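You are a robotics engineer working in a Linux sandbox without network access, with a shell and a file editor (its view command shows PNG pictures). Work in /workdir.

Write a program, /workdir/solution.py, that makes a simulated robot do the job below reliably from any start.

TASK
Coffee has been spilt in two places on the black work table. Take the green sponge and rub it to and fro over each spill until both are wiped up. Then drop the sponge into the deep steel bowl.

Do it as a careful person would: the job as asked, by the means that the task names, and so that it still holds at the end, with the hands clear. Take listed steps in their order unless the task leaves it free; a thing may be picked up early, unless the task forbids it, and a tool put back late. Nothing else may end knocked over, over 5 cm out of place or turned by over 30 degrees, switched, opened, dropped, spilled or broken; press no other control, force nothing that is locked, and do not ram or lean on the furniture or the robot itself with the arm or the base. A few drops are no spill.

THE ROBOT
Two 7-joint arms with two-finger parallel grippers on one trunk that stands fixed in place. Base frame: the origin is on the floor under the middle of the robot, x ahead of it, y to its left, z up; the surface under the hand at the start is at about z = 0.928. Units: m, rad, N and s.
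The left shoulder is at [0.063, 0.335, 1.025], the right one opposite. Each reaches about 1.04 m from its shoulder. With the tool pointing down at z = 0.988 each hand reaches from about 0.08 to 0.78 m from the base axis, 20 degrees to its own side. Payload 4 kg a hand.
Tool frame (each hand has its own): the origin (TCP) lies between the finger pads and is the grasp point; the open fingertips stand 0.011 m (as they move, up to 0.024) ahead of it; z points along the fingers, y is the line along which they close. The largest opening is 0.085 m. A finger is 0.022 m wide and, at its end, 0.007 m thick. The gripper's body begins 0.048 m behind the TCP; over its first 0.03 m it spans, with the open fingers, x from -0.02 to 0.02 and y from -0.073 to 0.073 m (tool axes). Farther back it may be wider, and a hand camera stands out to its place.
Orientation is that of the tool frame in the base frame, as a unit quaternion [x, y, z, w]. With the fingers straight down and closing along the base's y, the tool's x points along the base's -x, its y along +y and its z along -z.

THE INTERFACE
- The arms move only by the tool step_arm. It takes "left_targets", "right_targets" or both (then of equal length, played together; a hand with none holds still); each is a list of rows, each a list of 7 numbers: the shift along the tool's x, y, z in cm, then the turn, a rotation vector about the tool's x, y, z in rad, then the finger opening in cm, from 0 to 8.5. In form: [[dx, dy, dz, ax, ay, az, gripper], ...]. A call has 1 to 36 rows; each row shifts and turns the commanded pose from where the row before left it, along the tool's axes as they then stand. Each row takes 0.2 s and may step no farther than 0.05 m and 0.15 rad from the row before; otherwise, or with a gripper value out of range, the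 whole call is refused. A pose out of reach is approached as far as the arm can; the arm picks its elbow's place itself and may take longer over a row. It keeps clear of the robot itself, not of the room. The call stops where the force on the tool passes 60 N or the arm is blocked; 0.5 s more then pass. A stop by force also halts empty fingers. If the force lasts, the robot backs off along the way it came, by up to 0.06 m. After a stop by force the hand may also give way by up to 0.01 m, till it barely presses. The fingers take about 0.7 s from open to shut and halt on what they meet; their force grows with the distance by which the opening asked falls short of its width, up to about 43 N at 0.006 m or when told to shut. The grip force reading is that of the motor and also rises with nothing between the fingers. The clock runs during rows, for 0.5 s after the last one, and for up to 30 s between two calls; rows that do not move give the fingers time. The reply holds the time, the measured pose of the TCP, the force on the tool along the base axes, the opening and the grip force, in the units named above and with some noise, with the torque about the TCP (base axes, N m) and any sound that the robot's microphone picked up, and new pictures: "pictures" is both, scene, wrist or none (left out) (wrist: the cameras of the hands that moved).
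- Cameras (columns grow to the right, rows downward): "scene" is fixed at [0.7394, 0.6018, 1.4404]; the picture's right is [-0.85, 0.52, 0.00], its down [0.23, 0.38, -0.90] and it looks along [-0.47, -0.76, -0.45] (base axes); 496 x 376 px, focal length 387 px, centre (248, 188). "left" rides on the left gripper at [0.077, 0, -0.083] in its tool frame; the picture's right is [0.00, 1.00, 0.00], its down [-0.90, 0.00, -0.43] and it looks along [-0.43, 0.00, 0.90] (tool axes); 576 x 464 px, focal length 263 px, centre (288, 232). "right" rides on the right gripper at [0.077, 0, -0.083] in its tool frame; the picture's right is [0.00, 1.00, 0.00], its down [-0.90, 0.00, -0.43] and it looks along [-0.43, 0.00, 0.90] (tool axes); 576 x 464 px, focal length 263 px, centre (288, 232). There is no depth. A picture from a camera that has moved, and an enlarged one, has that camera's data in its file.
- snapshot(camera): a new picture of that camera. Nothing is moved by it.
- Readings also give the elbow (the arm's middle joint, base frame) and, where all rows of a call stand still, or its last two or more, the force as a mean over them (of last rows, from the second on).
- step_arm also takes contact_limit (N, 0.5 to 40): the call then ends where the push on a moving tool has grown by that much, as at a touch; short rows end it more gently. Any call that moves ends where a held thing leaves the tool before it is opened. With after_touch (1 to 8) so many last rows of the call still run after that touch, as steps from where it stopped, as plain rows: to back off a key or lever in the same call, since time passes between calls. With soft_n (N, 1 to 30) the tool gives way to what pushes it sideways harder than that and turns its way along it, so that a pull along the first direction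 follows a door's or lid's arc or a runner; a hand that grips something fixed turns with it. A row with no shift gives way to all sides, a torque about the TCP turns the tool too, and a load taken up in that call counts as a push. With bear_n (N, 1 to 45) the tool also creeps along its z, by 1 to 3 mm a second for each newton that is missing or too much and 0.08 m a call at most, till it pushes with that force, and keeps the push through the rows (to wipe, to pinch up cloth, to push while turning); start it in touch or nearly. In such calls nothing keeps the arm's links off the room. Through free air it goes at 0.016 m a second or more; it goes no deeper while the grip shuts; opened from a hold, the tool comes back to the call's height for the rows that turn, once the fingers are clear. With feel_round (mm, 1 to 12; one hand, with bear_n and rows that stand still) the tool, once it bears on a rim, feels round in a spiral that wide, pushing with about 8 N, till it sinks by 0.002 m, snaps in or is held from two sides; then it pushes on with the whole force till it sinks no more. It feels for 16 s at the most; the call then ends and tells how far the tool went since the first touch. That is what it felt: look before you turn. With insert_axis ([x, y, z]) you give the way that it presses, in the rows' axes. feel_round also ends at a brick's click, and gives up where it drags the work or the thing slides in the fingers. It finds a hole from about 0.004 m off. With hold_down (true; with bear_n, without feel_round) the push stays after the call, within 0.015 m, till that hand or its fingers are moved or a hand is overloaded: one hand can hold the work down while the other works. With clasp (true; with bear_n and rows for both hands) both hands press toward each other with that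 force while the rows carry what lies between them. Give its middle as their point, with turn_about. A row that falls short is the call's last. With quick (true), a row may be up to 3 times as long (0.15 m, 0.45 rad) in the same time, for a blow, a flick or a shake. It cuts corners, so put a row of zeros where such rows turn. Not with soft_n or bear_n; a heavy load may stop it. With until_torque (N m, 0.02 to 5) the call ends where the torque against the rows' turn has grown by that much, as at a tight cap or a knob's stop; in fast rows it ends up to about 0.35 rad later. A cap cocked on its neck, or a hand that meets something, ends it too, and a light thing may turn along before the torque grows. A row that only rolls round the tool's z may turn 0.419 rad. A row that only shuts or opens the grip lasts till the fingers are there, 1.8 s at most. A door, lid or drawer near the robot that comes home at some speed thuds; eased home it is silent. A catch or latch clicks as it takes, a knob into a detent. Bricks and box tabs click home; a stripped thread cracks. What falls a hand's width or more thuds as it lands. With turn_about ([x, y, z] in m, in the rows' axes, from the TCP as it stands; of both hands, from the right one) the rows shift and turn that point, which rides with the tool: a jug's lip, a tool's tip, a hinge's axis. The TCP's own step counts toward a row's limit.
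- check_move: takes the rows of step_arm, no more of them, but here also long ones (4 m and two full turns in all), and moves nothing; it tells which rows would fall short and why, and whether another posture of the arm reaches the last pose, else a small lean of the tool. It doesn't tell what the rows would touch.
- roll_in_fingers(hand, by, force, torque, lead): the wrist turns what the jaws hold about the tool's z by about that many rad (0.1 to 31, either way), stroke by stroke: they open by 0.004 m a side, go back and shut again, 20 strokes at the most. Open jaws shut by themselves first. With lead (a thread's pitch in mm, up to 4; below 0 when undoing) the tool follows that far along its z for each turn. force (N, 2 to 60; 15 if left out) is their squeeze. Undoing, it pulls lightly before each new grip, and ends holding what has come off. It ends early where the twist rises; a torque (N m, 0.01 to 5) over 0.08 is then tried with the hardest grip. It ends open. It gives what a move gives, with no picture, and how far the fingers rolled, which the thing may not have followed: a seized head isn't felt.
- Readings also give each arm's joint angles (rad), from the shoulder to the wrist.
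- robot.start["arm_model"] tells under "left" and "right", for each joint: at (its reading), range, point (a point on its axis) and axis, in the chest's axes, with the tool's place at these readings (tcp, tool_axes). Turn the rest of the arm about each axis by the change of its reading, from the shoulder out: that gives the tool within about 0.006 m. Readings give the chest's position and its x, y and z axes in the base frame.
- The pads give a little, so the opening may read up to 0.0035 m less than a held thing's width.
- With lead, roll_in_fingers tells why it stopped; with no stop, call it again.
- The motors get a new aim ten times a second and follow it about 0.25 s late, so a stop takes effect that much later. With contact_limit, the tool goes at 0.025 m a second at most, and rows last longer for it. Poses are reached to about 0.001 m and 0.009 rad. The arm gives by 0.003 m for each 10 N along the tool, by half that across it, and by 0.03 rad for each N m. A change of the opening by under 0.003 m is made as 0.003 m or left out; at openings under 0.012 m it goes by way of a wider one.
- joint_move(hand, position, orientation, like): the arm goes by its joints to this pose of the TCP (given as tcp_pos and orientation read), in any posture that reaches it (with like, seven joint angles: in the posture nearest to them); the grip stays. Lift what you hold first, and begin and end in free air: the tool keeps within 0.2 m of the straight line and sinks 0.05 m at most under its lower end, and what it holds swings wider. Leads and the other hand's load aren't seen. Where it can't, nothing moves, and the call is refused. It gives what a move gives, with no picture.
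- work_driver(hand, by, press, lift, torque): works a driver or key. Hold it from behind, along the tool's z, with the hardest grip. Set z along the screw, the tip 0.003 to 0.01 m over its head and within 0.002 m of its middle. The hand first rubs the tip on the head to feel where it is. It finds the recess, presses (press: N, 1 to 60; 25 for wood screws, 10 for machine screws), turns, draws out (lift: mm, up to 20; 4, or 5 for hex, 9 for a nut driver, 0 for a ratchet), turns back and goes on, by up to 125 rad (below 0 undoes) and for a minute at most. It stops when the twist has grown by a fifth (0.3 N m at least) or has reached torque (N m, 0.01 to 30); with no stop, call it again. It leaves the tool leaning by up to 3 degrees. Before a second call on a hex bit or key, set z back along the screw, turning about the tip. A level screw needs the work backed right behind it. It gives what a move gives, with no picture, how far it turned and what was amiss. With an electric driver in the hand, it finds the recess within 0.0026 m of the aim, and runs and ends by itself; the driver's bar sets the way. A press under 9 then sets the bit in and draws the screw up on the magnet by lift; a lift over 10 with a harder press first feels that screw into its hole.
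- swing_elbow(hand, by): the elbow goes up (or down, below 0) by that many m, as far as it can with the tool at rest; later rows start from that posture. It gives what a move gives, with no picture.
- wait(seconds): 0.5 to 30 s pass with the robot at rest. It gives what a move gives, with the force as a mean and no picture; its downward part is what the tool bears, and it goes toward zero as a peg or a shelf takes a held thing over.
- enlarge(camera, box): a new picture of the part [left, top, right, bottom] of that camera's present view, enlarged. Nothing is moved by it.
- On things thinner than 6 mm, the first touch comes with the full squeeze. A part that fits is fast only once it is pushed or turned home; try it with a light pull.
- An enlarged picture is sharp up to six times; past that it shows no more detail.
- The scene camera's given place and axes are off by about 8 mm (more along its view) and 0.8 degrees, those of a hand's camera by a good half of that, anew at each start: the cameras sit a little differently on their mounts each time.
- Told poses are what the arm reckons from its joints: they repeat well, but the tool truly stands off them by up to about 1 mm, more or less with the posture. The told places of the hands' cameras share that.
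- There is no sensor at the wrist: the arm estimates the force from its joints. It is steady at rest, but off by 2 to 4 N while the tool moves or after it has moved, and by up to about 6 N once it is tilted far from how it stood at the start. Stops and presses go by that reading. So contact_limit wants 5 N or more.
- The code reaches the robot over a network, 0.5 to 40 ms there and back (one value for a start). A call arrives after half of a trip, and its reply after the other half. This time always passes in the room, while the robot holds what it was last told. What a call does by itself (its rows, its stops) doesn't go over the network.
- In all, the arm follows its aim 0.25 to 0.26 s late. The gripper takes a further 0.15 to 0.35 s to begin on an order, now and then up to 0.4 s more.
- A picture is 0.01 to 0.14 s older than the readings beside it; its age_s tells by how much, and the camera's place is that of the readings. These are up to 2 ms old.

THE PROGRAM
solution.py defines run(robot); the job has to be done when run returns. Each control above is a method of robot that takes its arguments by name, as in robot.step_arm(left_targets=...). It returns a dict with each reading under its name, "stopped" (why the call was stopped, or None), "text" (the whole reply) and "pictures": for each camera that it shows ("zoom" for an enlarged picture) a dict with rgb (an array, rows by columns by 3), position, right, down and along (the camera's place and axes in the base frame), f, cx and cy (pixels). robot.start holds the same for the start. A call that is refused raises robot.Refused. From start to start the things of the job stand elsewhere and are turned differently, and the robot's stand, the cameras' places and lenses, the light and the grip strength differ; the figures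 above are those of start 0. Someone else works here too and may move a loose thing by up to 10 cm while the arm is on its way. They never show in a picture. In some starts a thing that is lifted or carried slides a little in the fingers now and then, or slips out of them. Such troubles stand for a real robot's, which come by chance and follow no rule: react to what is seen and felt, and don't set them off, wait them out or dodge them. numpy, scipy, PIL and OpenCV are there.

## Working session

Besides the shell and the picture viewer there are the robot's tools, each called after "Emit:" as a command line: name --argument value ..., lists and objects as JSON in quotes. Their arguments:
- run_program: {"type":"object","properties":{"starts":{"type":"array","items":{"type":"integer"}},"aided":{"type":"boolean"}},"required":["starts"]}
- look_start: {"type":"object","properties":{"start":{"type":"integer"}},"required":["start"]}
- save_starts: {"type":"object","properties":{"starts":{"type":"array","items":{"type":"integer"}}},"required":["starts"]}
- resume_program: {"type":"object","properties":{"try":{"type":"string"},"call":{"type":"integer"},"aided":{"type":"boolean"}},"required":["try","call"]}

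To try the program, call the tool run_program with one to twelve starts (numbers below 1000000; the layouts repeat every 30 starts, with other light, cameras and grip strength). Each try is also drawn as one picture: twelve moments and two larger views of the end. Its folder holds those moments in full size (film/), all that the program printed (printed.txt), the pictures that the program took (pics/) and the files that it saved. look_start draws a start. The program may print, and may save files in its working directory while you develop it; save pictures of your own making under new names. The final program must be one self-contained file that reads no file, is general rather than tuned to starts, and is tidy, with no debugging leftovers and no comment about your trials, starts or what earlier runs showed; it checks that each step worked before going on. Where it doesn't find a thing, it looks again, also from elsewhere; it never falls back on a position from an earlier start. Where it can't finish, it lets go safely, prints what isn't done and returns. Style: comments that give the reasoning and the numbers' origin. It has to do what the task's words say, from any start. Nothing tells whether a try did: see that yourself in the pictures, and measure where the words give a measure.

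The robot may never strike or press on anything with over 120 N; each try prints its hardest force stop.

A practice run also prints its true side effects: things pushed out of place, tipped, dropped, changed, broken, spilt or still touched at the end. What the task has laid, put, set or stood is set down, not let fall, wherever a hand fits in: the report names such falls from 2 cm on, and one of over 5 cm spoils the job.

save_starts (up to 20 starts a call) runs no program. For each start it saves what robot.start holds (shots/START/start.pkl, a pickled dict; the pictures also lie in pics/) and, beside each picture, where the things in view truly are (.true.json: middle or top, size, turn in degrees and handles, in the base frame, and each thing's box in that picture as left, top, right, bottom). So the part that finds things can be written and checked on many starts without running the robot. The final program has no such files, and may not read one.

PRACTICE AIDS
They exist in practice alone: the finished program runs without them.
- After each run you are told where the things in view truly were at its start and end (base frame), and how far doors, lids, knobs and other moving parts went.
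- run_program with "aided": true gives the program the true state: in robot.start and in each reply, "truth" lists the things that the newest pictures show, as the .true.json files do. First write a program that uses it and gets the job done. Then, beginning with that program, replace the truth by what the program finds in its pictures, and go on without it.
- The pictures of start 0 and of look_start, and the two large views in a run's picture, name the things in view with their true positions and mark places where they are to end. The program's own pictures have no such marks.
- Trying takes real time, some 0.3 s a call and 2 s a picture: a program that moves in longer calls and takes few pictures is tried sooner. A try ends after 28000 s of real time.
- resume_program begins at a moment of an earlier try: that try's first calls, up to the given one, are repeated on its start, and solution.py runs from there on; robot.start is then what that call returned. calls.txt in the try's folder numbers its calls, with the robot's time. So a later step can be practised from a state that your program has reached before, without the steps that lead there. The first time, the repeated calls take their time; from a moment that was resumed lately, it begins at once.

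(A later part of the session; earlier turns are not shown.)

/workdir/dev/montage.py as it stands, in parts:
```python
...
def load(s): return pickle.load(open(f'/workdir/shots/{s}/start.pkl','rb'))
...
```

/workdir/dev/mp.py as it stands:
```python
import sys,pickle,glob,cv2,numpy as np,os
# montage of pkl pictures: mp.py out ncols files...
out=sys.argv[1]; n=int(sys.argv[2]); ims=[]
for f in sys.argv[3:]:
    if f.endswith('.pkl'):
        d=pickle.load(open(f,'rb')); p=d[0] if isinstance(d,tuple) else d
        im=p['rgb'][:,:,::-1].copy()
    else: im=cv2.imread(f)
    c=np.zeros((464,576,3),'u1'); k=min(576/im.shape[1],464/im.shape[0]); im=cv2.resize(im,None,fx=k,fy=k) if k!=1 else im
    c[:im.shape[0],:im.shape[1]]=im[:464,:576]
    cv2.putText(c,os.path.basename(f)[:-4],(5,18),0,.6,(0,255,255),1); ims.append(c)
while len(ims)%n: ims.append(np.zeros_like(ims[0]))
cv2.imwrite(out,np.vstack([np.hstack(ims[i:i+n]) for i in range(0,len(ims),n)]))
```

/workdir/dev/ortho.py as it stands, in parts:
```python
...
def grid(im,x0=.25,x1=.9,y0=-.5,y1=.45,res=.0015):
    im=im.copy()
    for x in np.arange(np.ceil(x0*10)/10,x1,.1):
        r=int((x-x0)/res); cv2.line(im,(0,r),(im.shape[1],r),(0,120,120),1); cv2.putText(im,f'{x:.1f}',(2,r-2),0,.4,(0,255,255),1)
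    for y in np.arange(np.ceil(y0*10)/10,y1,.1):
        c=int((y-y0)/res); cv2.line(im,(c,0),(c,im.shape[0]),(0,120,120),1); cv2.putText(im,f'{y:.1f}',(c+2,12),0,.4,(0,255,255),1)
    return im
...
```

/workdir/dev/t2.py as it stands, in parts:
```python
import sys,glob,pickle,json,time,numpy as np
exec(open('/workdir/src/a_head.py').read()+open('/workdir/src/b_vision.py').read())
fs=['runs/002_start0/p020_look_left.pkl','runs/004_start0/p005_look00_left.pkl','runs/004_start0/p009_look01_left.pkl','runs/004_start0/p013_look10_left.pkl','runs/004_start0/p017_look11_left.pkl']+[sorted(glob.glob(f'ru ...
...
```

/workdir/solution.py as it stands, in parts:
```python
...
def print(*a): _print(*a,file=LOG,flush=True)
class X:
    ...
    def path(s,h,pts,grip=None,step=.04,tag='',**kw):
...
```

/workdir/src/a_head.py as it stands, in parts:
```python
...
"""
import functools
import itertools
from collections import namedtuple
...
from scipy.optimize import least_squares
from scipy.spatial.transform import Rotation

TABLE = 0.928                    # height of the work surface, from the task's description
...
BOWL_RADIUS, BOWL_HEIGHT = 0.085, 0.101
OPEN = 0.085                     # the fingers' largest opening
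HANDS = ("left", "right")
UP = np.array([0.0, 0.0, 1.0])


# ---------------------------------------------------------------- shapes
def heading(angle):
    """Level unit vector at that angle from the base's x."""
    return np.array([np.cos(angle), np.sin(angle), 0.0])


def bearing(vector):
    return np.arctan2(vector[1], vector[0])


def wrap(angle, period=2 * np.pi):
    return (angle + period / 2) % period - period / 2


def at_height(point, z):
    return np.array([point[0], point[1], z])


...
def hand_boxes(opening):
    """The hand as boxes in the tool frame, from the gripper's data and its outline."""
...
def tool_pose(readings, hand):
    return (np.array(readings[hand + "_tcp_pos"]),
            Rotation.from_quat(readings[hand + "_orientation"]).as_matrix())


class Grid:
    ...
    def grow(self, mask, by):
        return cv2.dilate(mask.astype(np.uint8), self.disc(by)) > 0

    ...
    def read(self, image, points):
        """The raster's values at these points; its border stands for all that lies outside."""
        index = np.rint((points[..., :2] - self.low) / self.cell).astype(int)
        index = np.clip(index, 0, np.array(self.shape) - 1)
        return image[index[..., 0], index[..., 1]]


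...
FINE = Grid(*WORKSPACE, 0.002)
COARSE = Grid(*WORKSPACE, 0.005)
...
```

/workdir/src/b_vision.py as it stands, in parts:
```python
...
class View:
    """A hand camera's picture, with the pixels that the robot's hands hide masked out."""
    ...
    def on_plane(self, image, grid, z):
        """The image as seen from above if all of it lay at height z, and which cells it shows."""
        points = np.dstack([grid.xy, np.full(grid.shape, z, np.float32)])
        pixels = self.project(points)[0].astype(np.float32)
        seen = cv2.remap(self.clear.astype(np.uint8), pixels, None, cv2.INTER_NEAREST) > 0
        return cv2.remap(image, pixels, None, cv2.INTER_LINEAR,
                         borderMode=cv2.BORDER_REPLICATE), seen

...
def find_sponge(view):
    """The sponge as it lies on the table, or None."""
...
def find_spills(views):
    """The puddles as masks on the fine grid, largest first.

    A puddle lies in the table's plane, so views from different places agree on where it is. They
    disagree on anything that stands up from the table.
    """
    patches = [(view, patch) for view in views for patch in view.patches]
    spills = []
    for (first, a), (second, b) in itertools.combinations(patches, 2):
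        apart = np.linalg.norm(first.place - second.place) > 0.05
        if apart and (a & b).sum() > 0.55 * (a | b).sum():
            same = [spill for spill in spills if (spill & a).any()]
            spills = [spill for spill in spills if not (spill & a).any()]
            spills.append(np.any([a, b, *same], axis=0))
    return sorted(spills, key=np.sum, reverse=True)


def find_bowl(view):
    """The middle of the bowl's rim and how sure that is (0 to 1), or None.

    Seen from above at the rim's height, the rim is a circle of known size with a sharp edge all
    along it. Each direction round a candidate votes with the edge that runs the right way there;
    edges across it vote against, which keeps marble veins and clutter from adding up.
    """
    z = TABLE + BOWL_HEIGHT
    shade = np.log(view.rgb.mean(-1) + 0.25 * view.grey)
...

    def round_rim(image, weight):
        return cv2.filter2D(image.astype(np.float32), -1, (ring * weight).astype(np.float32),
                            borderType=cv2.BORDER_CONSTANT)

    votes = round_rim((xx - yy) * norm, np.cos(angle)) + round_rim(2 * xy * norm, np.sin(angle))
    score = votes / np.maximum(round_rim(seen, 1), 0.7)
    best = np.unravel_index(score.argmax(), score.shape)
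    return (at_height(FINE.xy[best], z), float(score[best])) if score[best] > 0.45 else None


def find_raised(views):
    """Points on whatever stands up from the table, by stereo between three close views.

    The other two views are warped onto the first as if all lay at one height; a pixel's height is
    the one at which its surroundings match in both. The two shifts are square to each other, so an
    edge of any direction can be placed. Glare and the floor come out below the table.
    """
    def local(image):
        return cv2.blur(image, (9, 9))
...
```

View /workdir/dev/o.png

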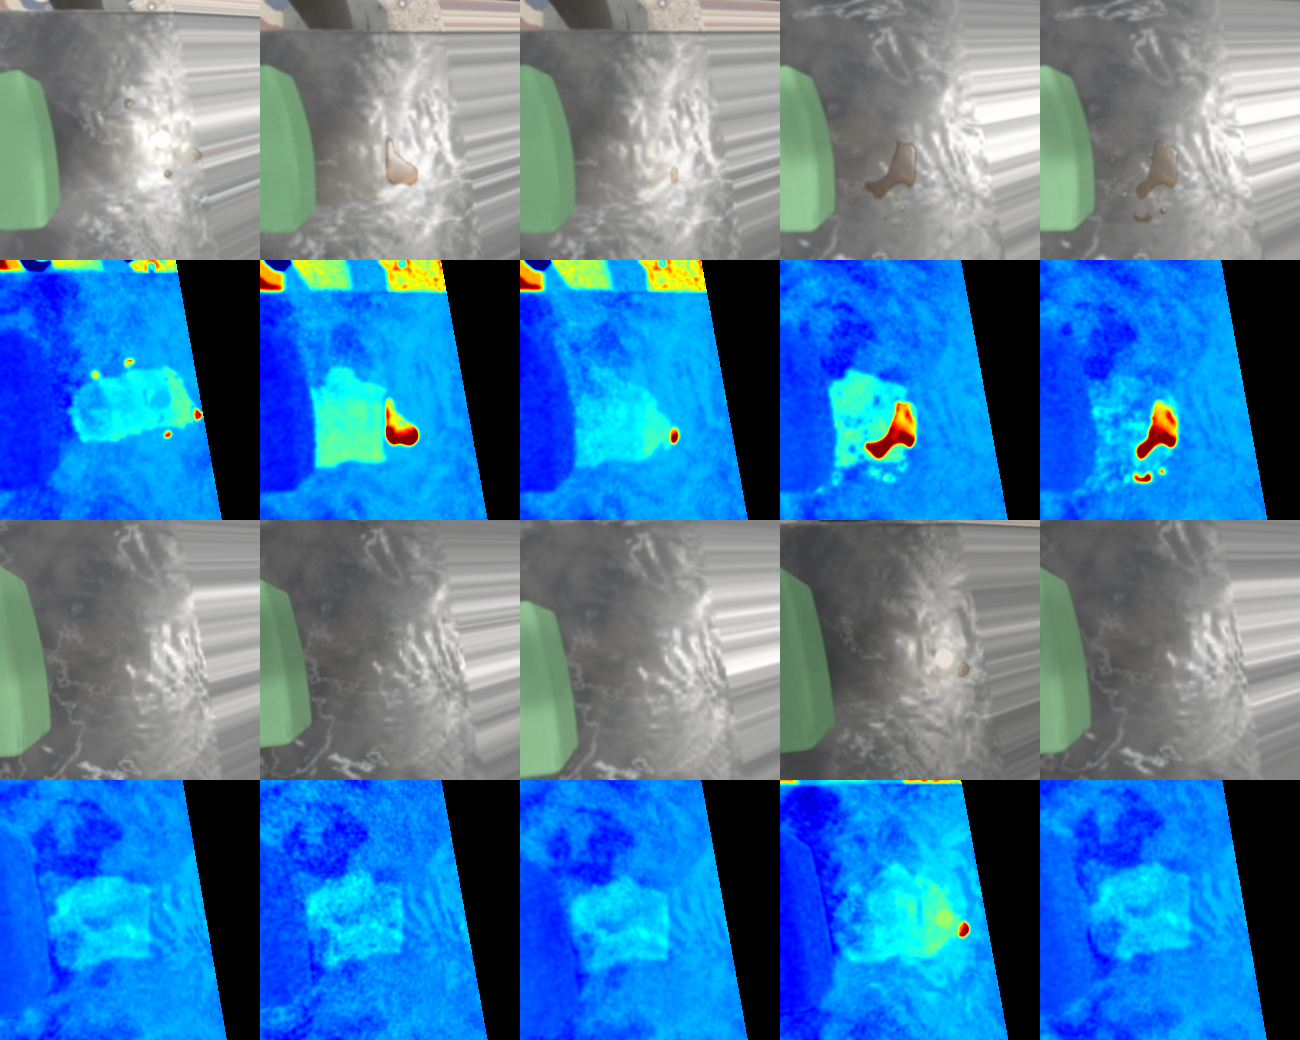

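```bash
cd /workdir
cat > src/c_moving.py <<'EOF'


# ---------------------------------------------------------------- moving

class Setback(Exception):
    """A step has not worked; the text says which."""


# A pose is [x, y, z, yaw, lean x, lean y]: the fingers point down with the camera's side toward
# yaw, and the hand is then tipped by the level rotation vector lean.

def pose_axes(pose):
    upright = np.column_stack([heading(pose[3]), heading(pose[3] - np.pi / 2), -UP])
    return Rotation.from_rotvec([*pose[4:], 0]).as_matrix() @ upright


def shoulder(hand):
    return np.array([0.063, 0.335 * SIDE[hand], 1.025])


def outward(hand, place):
    return bearing(place[:3] - shoulder(hand))


def reach_for(hand, place, yaw):
    """The pose at that place whose fingers lean away from the shoulder no more than need be."""
    upper_arm, forearm, wrist = 0.42, 0.314, 0.31      # lengths from the robot's arm model
    out = heading(outward(hand, place))
    for lean in np.radians(np.arange(66)):
        arm = place - wrist * (np.sin(lean) * out - np.cos(lean) * UP) - shoulder(hand)
        span = np.linalg.norm(arm)
        if span < upper_arm + forearm - 0.02:          # short of a straight elbow
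            cosine = (span ** 2 + forearm ** 2 - upper_arm ** 2) / (2 * span * forearm)
            slope = np.arcsin(arm[2] / span) - np.arccos(min(cosine, 1))
            if np.pi / 2 + slope - lean < 1.88:        # the wrist bends by 2.04 at most
                break
    return np.array([*place, yaw, *(lean * np.cross(out, UP))[:2]])


class Arms:
    """Moves one hand at a time and makes sure that it arrives."""

    def __init__(self, robot):
        self.robot, self.readings = robot, robot.start
        self.opening = dict.fromkeys(HANDS, OPEN)

    def pose(self, hand):
        place, axes = tool_pose(self.readings, hand)
        lean = Rotation.align_vectors([axes[:, 2]], [-UP])[0]
        return np.array([*place, bearing(lean.inv().apply(axes[:, 0])), *lean.as_rotvec()[:2]])

    def twist(self, hand, pose):
        """The last joint's angle at a pose: it turns the hand against the swing of the arm."""
        now = self.pose(hand)
        turn = pose[3] - now[3] - wrap(outward(hand, pose) - outward(hand, now))
        return self.readings[hand + "_joint angles"][6] - SIDE[hand] * turn

    def route(self, hand, stops, step=0.04):
        """Poses a row apart, from where the hand is along straight lines through the stops."""
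        poses = [self.pose(hand)]
        for stop in stops:
            # The last joint goes round less than once, so the long way may be the only one.
            twist, goal = self.twist(hand, stop), stop.copy()
            goal[3] += SIDE[hand] * (twist - wrap(twist))
            change = goal - poses[-1]
            turn = abs(change[3]) + np.linalg.norm(change[4:])
            count = int(max(np.linalg.norm(change[:3]) / step, turn / 0.14)) + 1
            poses.extend(np.linspace(poses[-1], goal, count + 1)[1:])
        return poses

    def move(self, hand, stops, step=0.04, **options):
        poses = self.route(hand, stops, step)
        for first in range(0, len(poses) - 1, 36):     # a call takes 36 rows
            part = poses[first:first + 37]
            rows = []
            for a, b in zip(part, part[1:]):
                turn = Rotation.from_matrix(pose_axes(a).T @ pose_axes(b)).as_rotvec()
                rows.append([*(100 * (b - a)[:3] @ pose_axes(a)), *turn])
            self._play(hand, rows, **options)
            if self.readings["stopped"]:
                raise Setback(f"the {hand} hand was stopped: {self.readings['stopped']}")
            # A pose out of reach ends the call without being called a stop.
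            miss = self.pose(hand) - part[-1]
            if np.linalg.norm(miss[:3]) > 0.01 or abs(wrap(miss[3])) > 0.1:
                raise Setback(f"the {hand} hand fell short of its goal")

    def grip(self, hand, opening):
        self.opening[hand] = opening
        self._play(hand, [[0] * 6])

    def _play(self, hand, rows, **options):
        rows = [[float(value) for value in (*row, 100 * self.opening[hand])] for row in rows]
        try:
            self.readings = self.robot.step_arm(**{hand + "_targets": rows}, pictures="none",
                                                **options)
        except self.robot.Refused as refusal:
            raise Setback(f"a move was refused: {refusal}") from None

    def look(self, hand):
        # A picture is a little older than its camera's place, so the arm has to be at rest.
        self.readings = self.robot.wait(seconds=0.5)
        return View(self.robot.snapshot(camera=hand)["pictures"][hand], self.readings)

    def squeezes(self, hand):
        """Foam pushes back with 3 to 4 N; empty fingers that are not shut read next to nothing."""
        return self.readings[hand + "_grasp_force"] > 1.0


class Clutter:
    """What stands on the table, as points that the hand has to keep away from."""

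    FAR = 0.04         # a gap that is ample for the errors of the cameras

    def __init__(self, raised, bowl):
        tops = [raised]
        if bowl is not None:
            # Stereo fails on polished steel, so the bowl goes in by its known shape.
            radius = np.linalg.norm(COARSE.xy - bowl[:2], axis=-1) / BOWL_RADIUS
            inside = radius <= 1
            tops.append(np.column_stack([COARSE.xy[inside],
                                         TABLE + BOWL_HEIGHT * radius[inside] ** 2]))
        tops = np.unique(np.round(np.vstack(tops) / COARSE.cell), axis=0) * COARSE.cell
        # Whatever was seen is taken to reach down to the table.
        points = np.vstack([tops - depth * UP for depth in np.arange(0, 0.2, 0.01)])
        self.tree = cKDTree(points[points[:, 2] > TABLE])

    def gaps(self, poses, boxes):
        """For each pose, how far points spread through these boxes are from the nearest thing."""
        body = np.array([point for box in boxes for point in itertools.product(
            *(np.linspace(a, b, int(abs(b - a) / 0.02) + 2) for a, b in box))])
        points = np.array([pose[:3] + body @ pose_axes(pose).T for pose in poses])
        return np.minimum(self.tree.query(points, distance_upper_bound=self.FAR)[0], self.FAR)

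    def crowding(self, poses, boxes):
        """0 with ample room all the way; each point that would touch something adds 1."""
        return ((1 - self.gaps(poses, boxes) / self.FAR) ** 3).sum(1).max()
EOF
cat > src/d_job.py <<'EOF'


# ---------------------------------------------------------------- the job

# Where the hands look from, as x and as y toward their own side: first from the middle of the
# space that both reach, then, while something is missing, from round it.
LOOKOUTS = ((0.48, 0.13), (0.36, 0.26), (0.58, 0.34), (0.60, 0.08))
HIGH = TABLE + 0.26        # about the height at which the hands start: above all on the table
ROUNDS = 6                 # rounds of rubbing on one spill before it is given up
ATTEMPTS = 6               # fresh starts after a setback

# place and yaw are the hand's as it took the sponge; outline is the sponge in its camera.
Hold = namedtuple("Hold", "hand place yaw size outline")


def overlap(a, b):
    return (a & b).sum() / max((a | b).sum(), 1)


def resting_pose(hand, x, y, z):
    """A pose with the camera toward the robot, looking out, and the wrist turned as at the start."""
    place = np.array([x, y * SIDE[hand], z])
    return reach_for(hand, place, outward(hand, place) + np.pi + 0.7 * SIDE[hand])


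def strokes(spill, size, yaw, side):
    """The level places that the sponge's middle passes as it rubs a spill to and fro.

    The sponge goes broadside on, from beside the coffee, so that it wipes and doesn't dab. Its
    ends hardly press, so the outer lanes overhang the spill by 25 mm.
    """
    along, across = heading(yaw), side * heading(yaw + np.pi / 2)
    u, v = FINE.xy[spill] @ along[:2], FINE.xy[spill] @ across[:2]
    spread = max(np.ptp(u) / 2 + 0.025 - size[0] / 2, 0.01)
    count = int(np.ceil(spread / (size[0] / 2)))       # lanes overlap by half a sponge at least
    lanes = sorted(np.linspace(-spread, spread, 2 * count + 1), key=abs)
    middle = (u.min() + u.max()) / 2
    near, far = v.min() - 0.006, v.max() + 0.006
    way = [(middle, near - size[1] / 2)]
    for lane in lanes:
        way += [(middle + lane, end) for end in (near, far, near, far, near)]
    way.append(way[0])
    return [a * along + b * across for a, b in way]


class Job:
    """The steps of the job and what is known so far."""

    def __init__(self, robot):
        self.arms = Arms(robot)
        self.views = [View(robot.start["pictures"][hand], robot.start) for hand in HANDS]
        self.spills = []               # all that were found
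        self.waiting = []              # those still to be rubbed
        self.wiped = 0                 # how many were seen to be clean afterwards
        self.dropped = False
        self.hold = None
        self.bowl = None
        self.raised = np.empty((0, 3))
        self.clutter = Clutter(self.raised, None)

    def work(self):
        """Do whatever is left to do, beginning with empty hands."""
        sponge = self.survey()
        if self.spills and not self.waiting and self.bowl is not None:
            # The sponge may have fallen into the bowl as it was carried there.
            self.dropped = sponge_in_bowl(self.watch_bowl(self.free_hand([self.bowl])), self.bowl)
            if self.dropped:
                return
        if sponge is None:
            raise Setback("the sponge is nowhere to be seen")
        self.pick(sponge)
        while self.waiting:
            self.wiped += self.clean(self.waiting[0])
            self.waiting.pop(0)
        self.drop()

    # ------------------------------------------------------------ getting about

    def body(self, hand):
        """The hand, and the sponge if it holds that, as boxes in the tool frame."""
        boxes = hand_boxes(self.arms.opening[hand])
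        if self.hold and self.hold.hand == hand:
            length, width, height = self.hold.size
            bottom = self.hold.place[2] - TABLE
            boxes.append(((-length / 2, length / 2), (-width / 2, width / 2),
                          (bottom - height, bottom)))
        return boxes

    def awkwardness(self, hand, poses):
        """The cost of working at these poses: things close by, or the last joint near its end."""
        twist = max(abs(wrap(self.arms.twist(hand, pose))) for pose in poses)
        return self.clutter.crowding(poses, self.body(hand)) + 100 * max(twist - 2.7, 0)

    def travel(self, hand, goal):
        """Up, across at the lowest height that clears everything on the way, and down."""
        here = self.arms.pose(hand)
        lowest = max(here[2], goal[2], TABLE + 0.07)
        for z in [*np.arange(lowest, HIGH, 0.02), max(lowest, HIGH)]:
            up, across = (reach_for(hand, at_height(end, z), end[3]) for end in (here, goal))
            way = self.arms.route(hand, [up, across])[len(self.arms.route(hand, [up])) - 1:]
            if self.clutter.gaps(way, self.body(hand)).min() > 0.025:
                break
        self.arms.move(hand, [up, across, goal])

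    def park(self, hand):
        """Out to its own side, where it is out of the other arm's way and still sees the table."""
        goal = resting_pose(hand, 0.27, 0.46, HIGH + 0.03)
        if np.linalg.norm(self.arms.pose(hand)[:3] - goal[:3]) > 0.02:
            self.travel(hand, goal)

    def free_hand(self, places):
        """The hand that reaches all these places more easily; the other one makes room for it."""
        hand, other = sorted(HANDS, key=lambda name: max(
            np.linalg.norm((place - shoulder(name))[:2]) for place in places))
        self.park(other)
        return hand

    # ------------------------------------------------------------ looking

    def survey(self):
        """Find the spills, the bowl and all that is in the way. Returns the sponge, or None."""
        views, self.views = self.views, []             # the start's pictures soon go out of date
        raised, sponges, bowls = [], [], []
        for x, y in LOOKOUTS:
            for hand, other in (HANDS[::-1], HANDS):
                self.park(other)
                triple = []
                for dx, dy in ((0, 0), (0, 0.04), (-0.04, 0)):
                    pose = resting_pose(hand, x, y, HIGH) + [dx, dy * SIDE[hand], 0, 0, 0, 0]
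                    self.travel(hand, pose)
                    triple.append(self.arms.look(hand))
                views += triple
                raised.append(find_raised(triple))
                sponges += filter(None, [find_sponge(triple[0])])
                bowls += filter(None, map(find_bowl, triple))
            for spill in find_spills(views):
                if len(self.spills) < 2 and not any((spill & known).any() for known in self.spills):
                    self.spills.append(spill)
                    self.waiting.append(spill)
            if sponges and bowls and len(self.spills) == 2:
                break
        self.bowl = max(bowls, key=lambda bowl: bowl[1])[0] if bowls else None
        # Glints on the coffee and on the steel are mirror images, not things.
        raised = np.vstack(raised)
        real = np.ones(len(raised), bool)
        for spill in self.spills:
            real &= ~FINE.read(FINE.grow(spill, 0.01), raised)
        if self.bowl is not None:
            real &= np.linalg.norm((raised - self.bowl)[:, :2], axis=1) > BOWL_RADIUS + 0.025
        self.raised = raised[real]
        self.clutter = Clutter(self.raised, self.bowl)
        return min(sponges, key=lambda sponge: (not sponge.whole, sponge.misfit), default=None)

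    def spot_bowl(self, view):
        """Note where the bowl stands now, if this view shows it."""
        found = find_bowl(view)
        if found:
            self.bowl = found[0]
            self.clutter = Clutter(self.raised, self.bowl)
        return bool(found)

    def vantage(self, hand, target, yaw):
        """The pose from which the hand's camera looks straight down on a place, past the sponge."""
        return reach_for(hand, at_height(target - 0.08 * heading(yaw), TABLE + 0.2), yaw)

    def watch_bowl(self, hand):
        """A view into the bowl from right above it, wherever it has been put in the meantime."""
        for _ in range(4):
            expected = self.bowl
            if expected is not None:
                self.travel(hand, self.vantage(hand, expected, outward(hand, expected)))
                view = self.arms.look(hand)
                if self.spot_bowl(view):
                    if np.linalg.norm(self.bowl - expected) < 0.025:
                        return view
                    continue
            if not self.spot_bowl(self.arms.look(OTHER[hand])):
                break
        raise Setback("the bowl is not where it was expected")

    def check_hold(self, view):
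        """Rubbing alone changes the sponge's outline by a tenth; a slide of 1 cm, by a quarter."""
        if not self.arms.squeezes(self.hold.hand):
            raise Setback("the sponge is not in the fingers")
        if overlap(view.green(), self.hold.outline) < 0.78:
            raise Setback("the sponge has slid in the fingers")

    # ------------------------------------------------------------ handling

    def pick(self, sponge):
        """Come down on the sponge in three steps, and from the top again whenever it has moved."""
        hand = self.free_hand([sponge.centre, *map(middle_of, self.waiting)])
        self.arms.grip(hand, OPEN)
        hovers = steps = (0.13, 0.05, 0.0)
        for _ in range(10):
            # The shut fingertips end 8 mm above the table, and the palm stays off the sponge.
            place = at_height(sponge.centre, TABLE + max(0.029, sponge.size[2] - 0.04))
            if steps is hovers:
                yaw = min((sponge.yaw, sponge.yaw + np.pi), key=lambda yaw: self.awkwardness(
                    hand, [reach_for(hand, place, yaw)]))
                self.travel(hand, reach_for(hand, place + steps[0] * UP, yaw))
            else:
                yaw += wrap(sponge.yaw - yaw, np.pi)
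                self.arms.move(hand, [reach_for(hand, place + steps[0] * UP, yaw)], contact_limit=8)
            expected, sponge = sponge, find_sponge(self.arms.look(hand))
            if sponge is None:
                raise Setback("the sponge is not where it was")
            # The open fingers leave 13 mm on either side of it.
            still = (np.linalg.norm(sponge.centre - expected.centre) < 0.01
                     and abs(wrap(sponge.yaw - expected.yaw, np.pi)) < 0.15)
            steps = steps[1:] if still else hovers
            if not steps:
                break
        else:
            raise Setback("the sponge could not be lined up with the fingers")
        # Squeezed foam holds less coffee, so it is pinched by no more than a sixth.
        self.arms.grip(hand, 0.845 * sponge.size[1])
        self.hold = Hold(hand, place, yaw, sponge.size, self.arms.look(hand).green())
        self.arms.move(hand, [reach_for(hand, place + 0.04 * UP, yaw)])
        self.check_hold(self.arms.look(hand))
        self.waiting.sort(key=lambda spill: np.linalg.norm(middle_of(spill) - place))

    def rub(self, spill):
        """One round over a spill, with the hand turned so that it has room."""
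        hand = self.hold.hand
        z = self.hold.place[2] - 0.0015        # this much squash presses with some 3 N
        plans = []
        for turn, side in itertools.product(np.radians(np.arange(-180, 180, 30)), (1, -1)):
            yaw = self.arms.pose(hand)[3] + turn
            way = [reach_for(hand, at_height(place, z), yaw)
                   for place in strokes(spill, self.hold.size, yaw, side)]
            # Other things being equal: turn little, and start on the side toward the robot.
            cost = self.awkwardness(hand, np.unique(way, axis=0)) + abs(turn) + way[0][0]
            plans.append((cost, way))
        way = min(plans, key=lambda plan: plan[0])[1]
        self.travel(hand, way[0] + [0, 0, 0.02, 0, 0, 0])
        self.arms.move(hand, way[:1], contact_limit=12)
        self.arms.move(hand, way[1:], step=0.02)       # 0.1 m/s, so that nothing is flung about

    def inspect(self, spill):
        """The drops that are left on and round a spill, and how strongly it is still tinted."""
        hand = self.hold.hand
        self.travel(hand, self.vantage(hand, middle_of(spill), self.arms.pose(hand)[3]))
        view = self.arms.look(hand)
        self.check_hold(view)
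        return find_traces(view, spill)

    def clean(self, spill):
        """Rub a spill until it is seen to be gone. Returns whether it is."""
        area = spill
        for _ in range(ROUNDS):
            self.spot_bowl(self.arms.look(OTHER[self.hold.hand]))
            self.rub(area)
            drops, tint = self.inspect(spill)
            if not drops.any() and tint < TINT:
                return True
            area = spill | drops
        return False

    def drop(self):
        """Let the sponge go from as low in the bowl as the hand has room, and see that it is in."""
        hand = self.hold.hand
        self.check_hold(self.watch_bowl(hand))
        # With the camera on the far side, leaning lifts it away from the rim.
        yaw = outward(hand, self.bowl)
        boxes = self.body(hand) + hand_boxes(self.hold.size[1] + 0.012)
        for height in np.arange(-0.02, 0.08, 0.005):
            low = reach_for(hand, self.bowl + height * UP, yaw)
            if self.clutter.gaps([low], boxes).min() > 0.018:      # twice the bowl's error
                break
        above = reach_for(hand, low[:3] + 0.07 * UP, yaw)
        self.arms.move(hand, [above])
        self.arms.move(hand, [low], contact_limit=6)
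        self.arms.grip(hand, self.hold.size[1] + 0.012)
        self.hold = None
        self.arms.move(hand, [above])
        self.arms.grip(hand, OPEN)
        self.dropped = sponge_in_bowl(self.watch_bowl(hand), self.bowl)
        if not self.dropped:
            raise Setback("the sponge is not in the bowl")

    def withdraw(self):
        """Set the sponge down where it came from if it is still held, and take both hands away."""
        if self.hold:
            hand, place, yaw = self.hold[:3]
            with contextlib.suppress(Setback):
                if self.arms.squeezes(hand):
                    self.travel(hand, reach_for(hand, place + 0.04 * UP, yaw))
            with contextlib.suppress(Setback):
                if self.arms.squeezes(hand):
                    here = self.arms.pose(hand)
                    self.arms.move(hand, [reach_for(hand, at_height(here, place[2]), here[3])],
                                   contact_limit=8)
            self.hold = None
        for hand in HANDS:
            with contextlib.suppress(Setback):
                self.arms.grip(hand, OPEN)
                self.park(hand)


def run(robot):
    job = Job(robot)
    for _ in range(ATTEMPTS):
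        try:
            job.work()
            break
        except Setback as setback:
            print(f"Setback: {setback}.")
        finally:
            job.withdraw()
    if job.wiped < 2:
        print(f"Not done: {len(job.spills)} of the two spills found, {job.wiped} seen to be wiped up.")
    if not job.dropped:
        print("Not done: the sponge is not in the bowl.")
    if job.wiped == 2 and job.dropped:
        print("Both spills are wiped up and the sponge is in the bowl.")
EOF
python3 - <<'EOF'
import re
p='/workdir/src/a_head.py'; s=open(p).read()
s=s.replace("import functools\n","import contextlib\nimport functools\n")
s=s.replace("from scipy.spatial.transform","from scipy.spatial import cKDTree\nfrom scipy.spatial.transform")
s=s.replace('HANDS = ("left", "right")\n','HANDS = ("left", "right")\nOTHER = {"left": "right", "right": "left"}\nSIDE = {"left": 1, "right": -1}  # the sign of y on that hand\'s side\n')
s=s.rstrip('\n')+'''


def middle_of(mask):
    """The middle of a patch of the table that is given as a mask on the fine grid."""
    return at_height(FINE.xy[mask].mean(0), TABLE)


'''
open(p,'w').write(s)
p='/workdir/src/b_vision.py'; s=open(p).read()
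s=s.replace('''def find_bowl(view):''','''TINT = 0.006


def find_traces(view, spill):
    """What is left of a spill: drops as a mask on the fine grid, and the tint of its film."""
    brown, seen = view.on_plane(view.brown(), FINE, TABLE)
    seen &= ~FINE.grow(view.on_plane(view.green().astype(np.float32), FINE, TABLE)[0] > 0, 0.004)
    near = FINE.grow(spill, 0.03) & seen
    around = near & ~FINE.grow(spill, 0.012)
    brown = brown - np.median(brown[around])
    drops = near & (brown > 0.06)
    return drops, float(np.median(brown[spill & seen]))


def find_bowl(view):''')
s=s.replace('''def find_raised(views):''','''def sponge_in_bowl(view, bowl):
    """Whether the sponge is seen, from above, through the bowl's mouth and nowhere round it."""
    green = view.on_plane(view.green().astype(np.float32), FINE, bowl[2])[0] > 0.5
    radius = np.linalg.norm(FINE.xy[green] - bowl[:2], axis=1)
    inside = np.sum(radius < BOWL_RADIUS) * FINE.cell ** 2
    astride = np.sum((radius >= BOWL_RADIUS) & (radius < BOWL_RADIUS + 0.03)) * FINE.cell ** 2
    return bool(inside > 0.0006 and astride < 0.1 * inside)


def find_raised(views):''')
s=s.replace("score[best] > 0.45","score[best] > 0.5")
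s=s.replace("np.linalg.norm(first.place - second.place) > 0.05","np.linalg.norm(first.place - second.place) > 0.08")
open(p,'w').write(s.rstrip('\n')+'\n')
EOF
cat > dev/harness.py <<'EOF'


# ================= dev harness (never part of the final file)
import pickle, time, traceback
LOG = open('log.txt', 'w')
def log(*a): print(*a, file=LOG, flush=True)
np.set_printoptions(precision=4, suppress=True, linewidth=200)
STAGE = ['start']; COUNT = [0]; JOB = []
def _stage(name):
    inner = getattr(Job, name)
    def outer(self, *a, **k):
        STAGE.append(name); t = time.process_time(); JOB[:] = [self]
        try:
            r = inner(self, *a, **k)
            if name == 'inspect': log('INSPECT drops %.1f cm2 tint %.4f' % (r[0].sum() * .04, r[1]))
            if name == 'survey':
                log('SURVEY', r and (r.centre, r.yaw), 'bowl', self.bowl, [middle_of(s)[:2] for s in self.spills])
                pickle.dump((self.raised, self.bowl, self.spills), open('survey%03d.pk' % COUNT[0], 'wb'))
            if name == 'spot_bowl': log('BOWL', find_bowl(a[0]))
            return r
        except Setback as e:
            log('SETBACK in', name, e); raise
        finally:
            STAGE.pop()
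            if name in ('survey', 'rub', 'pick', 'drop'): log(name, 'cpu %.1f' % (time.process_time() - t))
    setattr(Job, name, outer)
for _n in 'survey pick rub inspect clean drop withdraw watch_bowl spot_bowl'.split(): _stage(_n)
_check = Job.check_hold
def _check_hold(self, view):
    log('HOLD iou %.3f' % overlap(view.green(), self.hold.outline)); _check(self, view)
Job.check_hold = _check_hold
_play = Arms._play
def _logged_play(self, hand, rows, **o):
    _play(self, hand, rows, **o); r = self.readings
    ex = [t for t in r['text'].split('\n') if not t.startswith(('left_', 'right_', 'clock', 'chest', 'left joints allow', 'right joints allow'))]
    log(STAGE[-1], r['clock'], hand[0], len(rows), self.pose(hand), 'F', r[hand + '_ft_force'], 'w', r[hand + '_grip_width'], r[hand + '_grasp_force'], 'q', r[hand + '_joint angles'][2:], r['stopped'] or '', ex or '')
Arms._play = _logged_play
def _look(self, hand):
    self.readings = self.robot.wait(seconds=0.5)
    p = self.robot.snapshot(camera=hand)['pictures'][hand]; COUNT[0] += 1
    pickle.dump((p, {k: v for k, v in self.readings.items() if k != 'pictures'}), open(f'p{COUNT[0]:03d}_{STAGE[-1]}_{hand}.pkl', 'wb'))
    return View(p, self.readings)
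Arms.look = _look
EOF
cat > build.sh <<'EOF'
#!/bin/bash
# build.sh            -> final file ; build.sh dev [extra.py ...] -> with harness
cd /workdir
cat src/a_head.py src/b_vision.py src/c_moving.py src/d_job.py > dev/lib.py
if [ "$1" = dev ]; then shift; cat dev/lib.py dev/harness.py "$@" > solution.py; else cp dev/lib.py solution.py; fi
python3 -c "import ast;ast.parse(open('solution.py').read())" && wc -l solution.py
EOF
chmod +x build.sh; echo "TINT = -1" > dev/x_rounds.py; ./build.sh dev dev/x_rounds.py
python3 - <<'EOF'
import sys,pickle,glob; sys.path.insert(0,'/workdir/dev')
from lib import *
import scipy; print(scipy.__version__)
class R: start=pickle.load(open('shots/0/start.pkl','rb'))
a=Arms(R)
for h in HANDS:
    print(a.pose(h).round(3), np.abs(pose_axes(a.pose(h))-tool_pose(R.start,h)[1]).max())
    for g in (resting_pose(h,.27,.46,HIGH+.03),resting_pose(h,.48,.13,HIGH),resting_pose(h,.58,.34,HIGH),resting_pose(h,.6,.08,HIGH),reach_for(h,np.array([.45,-.4,1.03]),-1)): print(g.round(2),round(a.twist(h,g),2),len(a.route(h,[g])))
for d in sorted(glob.glob('runs/008_*')):
    v=View(*pickle.load(open(glob.glob(d+'/p*_down_left.pkl')[0],'rb'))); s=find_sponge(v); s2=find_sponge(View(*pickle.load(open(sorted(glob.glob(d+'/p*_appr_left.pkl'))[-1],'rb'))))
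    u=View(*pickle.load(open(glob.glob(d+'/p*_up_left.pkl')[0],'rb'))); b=find_bowl(u)
    print(s and ((s.centre-s2.centre).round(4),round(wrap(s.yaw-s2.yaw,np.pi),3),s.size,round(s.misfit,4)), b and (round(b[1],2),sponge_in_bowl(u,b[0])))
EOF
```

```text
873 solution.py
1.16.1
[0.353 0.129 1.253 3.14  0.    0.   ] 1.700029006457271e-16
[ 0.27  0.46  1.22  4.38  0.   -0.  ] 2.46 10
[ 0.48  0.13  1.19  3.38 -0.   -0.  ] 2.46 5
[ 0.58  0.34  1.19  3.85  0.   -0.05] 2.46 9
[ 0.6   0.08  1.19  3.4  -0.08 -0.17] 2.46 8
[ 0.45 -0.4   1.03 -1.   -0.51 -0.27] 6.21 21
[ 0.345 -0.15   1.22   3.142  0.     0.   ] 1.2246467991473532e-16
[ 0.27 -0.46  1.22  1.9  -0.   -0.  ] 2.46 10
[ 0.48 -0.13  1.19  2.9   0.   -0.  ] 2.46 5
[ 0.58 -0.34  1.19  2.43 -0.   -0.05] 2.46 9
[ 0.6  -0.08  1.19  2.88  0.08 -0.17] 2.46 8
[ 0.45 -0.4   1.03 -1.   -0.   -0.  ] -0.81 31
(array([-0.0003, -0.0008,  0.    ]), np.float64(-0.003), (0.087, 0.058, 0.03), np.float64(0.0022)) (0.86, True)
(array([ 0.0006, -0.0004,  0.    ]), np.float64(0.001), (0.087, 0.058, 0.03), np.float64(0.0002)) (0.87, True)
(array([-0.0001,  0.0002,  0.    ]), np.float64(0.001), (0.087, 0.058, 0.03), np.float64(0.0008)) (0.53, True)
(array([-0.0002, -0.0002,  0.    ]), np.float64(0.002), (0.087, 0.058, 0.03), np.float64(0.0019)) (0.81, True)
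(array([ 0.0001, -0.0002,  0.    ]), np.float64(0.013), (0.087, 0.058, 0.03), np.float64(0.0038)) (0.88, True)
(array([-0.0002,  0.0002,  0.    ]), np.float64(0.001), (0.087, 0.058, 0.03), np.float64(0.0041)) (0.59, True)
(array([0.    , 0.0003, 0.    ]), np.float64(0.004), (0.087, 0.058, 0.03), np.float64(0.0012)) (0.86, True)
(array([-0.0004, -0.0006,  0.    ]), np.float64(0.002), (0.087, 0.058, 0.03), np.float64(0.0021)) (0.66, True)
```

Emit:
run_program --starts '[1,16]'

```text
start 1: the program ran to its end; ended at 468 s after 180 calls; force stops 0; side effects: none; picture: runs/009_start1/film.png
truly, at the start (base frame, m): green sponge middle [0.57, 0.2, 0.943]; deep steel bowl middle [0.398, -0.285, 0.978], turned -67.0 degrees; brass pestle middle [0.575, -0.115, 0.998], turned -90.0 degrees; cream jug middle [0.622, 0.071, 0.978], turned 110.0 degrees; brass mortar middle [0.64, -0.21, 0.964], turned -90.0 degrees; dried lime middle [0.696, -0.087, 0.942], turned -90.0 degrees; sour cherry middle [0.593, -0.349, 0.942], turned -90.0 degrees; front noodle roll middle [0.704, 0.3, 1.016], turned to 0.0 degrees (shut 0.0, open 360.0); sour cherry middle [0.616, -0.349, 0.942], turned -90.0 degrees; sour cherry middle [0.593, -0.372, 0.942], turned -90.0 degrees
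truly, at the end (base frame, m): green sponge middle [0.401, -0.291, 0.96]; deep steel bowl middle [0.398, -0.285, 0.978], turned -67.0 degrees; sour cherry middle [0.593, -0.372, 0.942], turned -90.0 degrees; sour cherry middle [0.593, -0.349, 0.942], turned -90.0 degrees
truly, parts that move: front noodle roll turns from 0 (shut) to 360 (open) degrees: 0 at the start, 0 to 0 on the way, 0 at the end; cherry stoner plunger slides from 0 (shut) to 22 (open) mm: -0 at the start, -0 to -0 on the way, -0 at the end; back noodle roll turns from 0 (shut) to 360 (open) degrees: 0 at the start, 0 to 0 on the way, 0 at the end; noodle roller crank turns from 0 (shut) to 360 (open) degrees: 0 at the start, 0 to 0 on the way, 0 at the end; churn dasher turns from 0 (shut) to 360 (open) degrees: 0 at the start, 0 to 0 on the way, 0 at the end
Not done: 2 of the two spills found, 0 seen to be wiped up.

start 16: the program ran to its end; ended at 814 s after 427 calls; force stops 0; side effects: none; picture: runs/009_start16/film.png
truly, at the start (base frame, m): green sponge middle [0.62, 0.15, 0.943]; deep steel bowl middle [0.46, -0.215, 0.978], turned -16.0 degrees; brass pestle middle [0.625, -0.165, 0.998], turned -90.0 degrees; cream jug middle [0.672, 0.021, 0.978], turned 110.0 degrees; brass mortar middle [0.69, -0.26, 0.964], turned -90.0 degrees
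truly, at the end (base frame, m): green sponge middle [0.587, 0.143, 0.943]; deep steel bowl middle [0.46, -0.215, 0.978], turned -16.0 degrees
truly, parts that move: cherry stoner plunger slides from 0 (shut) to 22 (open) mm: -0 at the start, -0 to -0 on the way, -0 at the end; front noodle roll turns from 0 (shut) to 360 (open) degrees: 0 at the start, 0 to 0 on the way, 0 at the end; back noodle roll turns from 0 (shut) to 360 (open) degrees: 0 at the start, 0 to 0 on the way, 0 at the end; noodle roller crank turns from 0 (shut) to 360 (open) degrees: 0 at the start, 0 to 0 on the way, 0 at the end; churn dasher turns from 0 (shut) to 360 (open) degrees: 0 at the start, 0 to 0 on the way, 0 at the end
Setback: the bowl is not where it was expected.
Setback: the bowl is not where it was expected.
Setback: the bowl is not where it was expected.
Setback: the bowl is not where it was expected.
Setback: the bowl is not where it was expected.
Setback: the bowl is not where it was expected.
Not done: 2 of the two spills found, 0 seen to be wiped up.
Not done: the sponge is not in the bowl.
```

```bash
cd /workdir && for d in runs/009_start1 runs/009_start16; do echo $d; grep -E "^(INSPECT|SURVEY|HOLD|SETBACK|BOWL|survey cpu|pick cpu|drop cpu)" $d/log.txt | head -62 | sed 's/array//g; s/np.float64//g' | cut -c1-150 | paste -sd' ' | sed 's/BOWL/\nBOWL/g' | cut -c1-260; done; grep "rub cpu" runs/009_start1/log.txt | head -3
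```

```text
runs/009_start1
SURVEY (([0.5651, 0.1962, 0.943 ]), (1.7285409711941204)) bowl [ 0.39  -0.288  1.029] [([0.4049, 0.2168]), ([0.4443, 0.0201])] survey cpu 4.7 HOLD iou 0.916 pick cpu 0.4 
BOWL (([ 0.398, -0.278,  1.029]), 0.6021491885185242) HOLD iou 0.891 INSPECT drops 0.0 cm2 tint 0.0068 
BOWL (([ 0.398, -0.278,  1.029]), 0.6042256951332092) HOLD iou 0.894 INSPECT drops 0.0 cm2 tint -0.0002 
BOWL (([ 0.398, -0.278,  1.029]), 0.6032353639602661) HOLD iou 0.895 INSPECT drops 0.0 cm2 tint -0.0003 
BOWL (([ 0.398, -0.278,  1.029]), 0.6041951179504395) HOLD iou 0.896 INSPECT drops 0.0 cm2 tint -0.0003 
BOWL (([ 0.398, -0.278,  1.029]), 0.6052776575088501) HOLD iou 0.896 INSPECT drops 0.0 cm2 tint -0.0003 
BOWL (([ 0.398, -0.278,  1.029]), 0.6046728491783142) HOLD iou 0.896 INSPECT drops 0.0 cm2 tint -0.0002 
BOWL (([ 0.398, -0.278,  1.029]), 0.6048556566238403) HOLD iou 0.886 INSPECT drops 0.0 cm2 tint -0.0009 
BOWL (([ 0.398, -0.278,  1.029]), 0.5972951650619507) HOLD iou 0.883 INSPECT drops 0.0 cm2 tint -0.0013 
BOWL (([ 0.398, -0.278,  1.029]), 0.5979444980621338) HOLD iou 0.883 INSPECT drops 0.0 cm2 tint -0.0014 
BOWL (([ 0.398, -0.278,  1.029]), 0.6006993055343628) HOLD iou 0.881 INSPECT drops 0.0 cm2 tint -0.0015 
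BOWL (([ 0.398, -0.278,  1.029]), 0.595633327960968) HOLD iou 0.880 INSPECT drops 0.0 cm2 tint -0.0014 
BOWL (([ 0.398, -0.278,  1.029]), 0.5983710289001465) HOLD iou 0.878 INSPECT drops 0.0 cm2 tint -0.0015 
BOWL (([ 0.406, -0.294,  1.029]), 0.6219707131385803) HOLD iou 0.878 
BOWL (([ 0.406, -0.292,  1.029]), 0.8952431082725525) drop cpu 0.4
runs/009_start16
SURVEY (([0.6253, 0.1439, 0.943 ]), (1.7467447210799358)) bowl [ 0.46  -0.218  1.029] [([0.4636, 0.1645]), ([ 0.5007, -0.0335])] survey cpu 4.5 HOLD iou 0.934 pick cpu 0.4 
BOWL None HOLD iou 0.928 INSPECT drops 0.0 cm2 tint 0.0078 
BOWL None HOLD iou 0.934 INSPECT drops 0.0 cm2 tint 0.0011 
BOWL None HOLD iou 0.933 INSPECT drops 0.0 cm2 tint 0.0009 
BOWL None HOLD iou 0.932 INSPECT drops 0.0 cm2 tint 0.0009 
BOWL None HOLD iou 0.933 INSPECT drops 0.0 cm2 tint 0.0010 
BOWL None HOLD iou 0.933 INSPECT drops 0.0 cm2 tint 0.0013 
BOWL None HOLD iou 0.918 INSPECT drops 0.0 cm2 tint 0.0051 
BOWL None HOLD iou 0.919 INSPECT drops 0.0 cm2 tint -0.0019 
BOWL None HOLD iou 0.918 INSPECT drops 0.0 cm2 tint -0.0018 
BOWL None HOLD iou 0.919 INSPECT drops 0.0 cm2 tint -0.0016 
BOWL None HOLD iou 0.920 INSPECT drops 0.0 cm2 tint -0.0016 
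BOWL None HOLD iou 0.919 INSPECT drops 0.0 cm2 tint -0.0018 
BOWL (([ 0.434, -0.198,  1.029]), 0.5105835795402527) 
BOWL (([ 0.466, -0.214,  1.029]), 0.6313831806182861) 
BOWL (([ 0.438, -0.196,  1.029]), 0.5383455753326416) 
BOWL (([ 0.466, -0.214,  1.029]), 0.6124676465988159) SETBACK in watch_bowl the bowl is not where it was expected SETBACK in drop the bowl is not where it was expected drop cpu 0.7 SURVEY (([0.6155, 0.1503, 0.943 ]), (1.7248186940151093)) bowl [ 0.46  -0.218  
BOWL (([ 0.46 , -0.214,  1.029]), 0.863932192325592) HOLD iou 0.935 pick cpu 0.3 
BOWL None 
BOWL None SETBACK in watch_bowl the bowl is not where it was expected SETBACK in drop the bowl is not where it was expected drop cpu 0.3 SURVEY (([0.61  , 0.1484, 0.943 ]), (1.7151608437191141)) bowl [ 0.46  -0.218  1.029] [([0.4636, 0.1645]), ([ 0.5007, -0.03
BOWL (([ 0.46 , -0.214,  1.029]), 0.8408187031745911) HOLD iou 0.939 pick cpu 0.3
rub cpu 0.2
rub cpu 0.2
rub cpu 0.3
```

```bash
cd /workdir
d=runs/009_start16; ls $d | grep -E "watch|clean" | tr '\n' ' ' | cut -c1-900; python3 dev/mp.py dev/o.png 3 $(ls $d/p*_clean_right.pkl | head -1) $(ls $d/p*_watch_bowl_*.pkl | sed -n '1p;2p;5p') $(ls runs/009_start1/p*_watch_bowl_*.pkl)
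```

```text
p013_clean_right.pkl p015_clean_right.pkl p017_clean_right.pkl p019_clean_right.pkl p021_clean_right.pkl p023_clean_right.pkl p025_clean_right.pkl p027_clean_right.pkl p029_clean_right.pkl p031_clean_right.pkl p033_clean_right.pkl p035_clean_right.pkl p037_watch_bowl_left.pkl p038_watch_bowl_left.pkl p039_watch_bowl_left.pkl p040_watch_bowl_left.pkl p047_watch_bowl_right.pkl p053_watch_bowl_left.pkl p054_watch_bowl_right.pkl p061_watch_bowl_right.pkl p067_watch_bowl_left.pkl p068_watch_bowl_right.pkl p075_watch_bowl_right.pkl p081_watch_bowl_left.pkl p082_watch_bowl_right.pkl p089_watch_bowl_right.pkl p095_watch_bowl_left.pkl p096_watch_bowl_right.pkl p103_watch_bowl_right.pkl p109_watch_bowl_left.pkl p110_watch_bowl_right.pkl 
```

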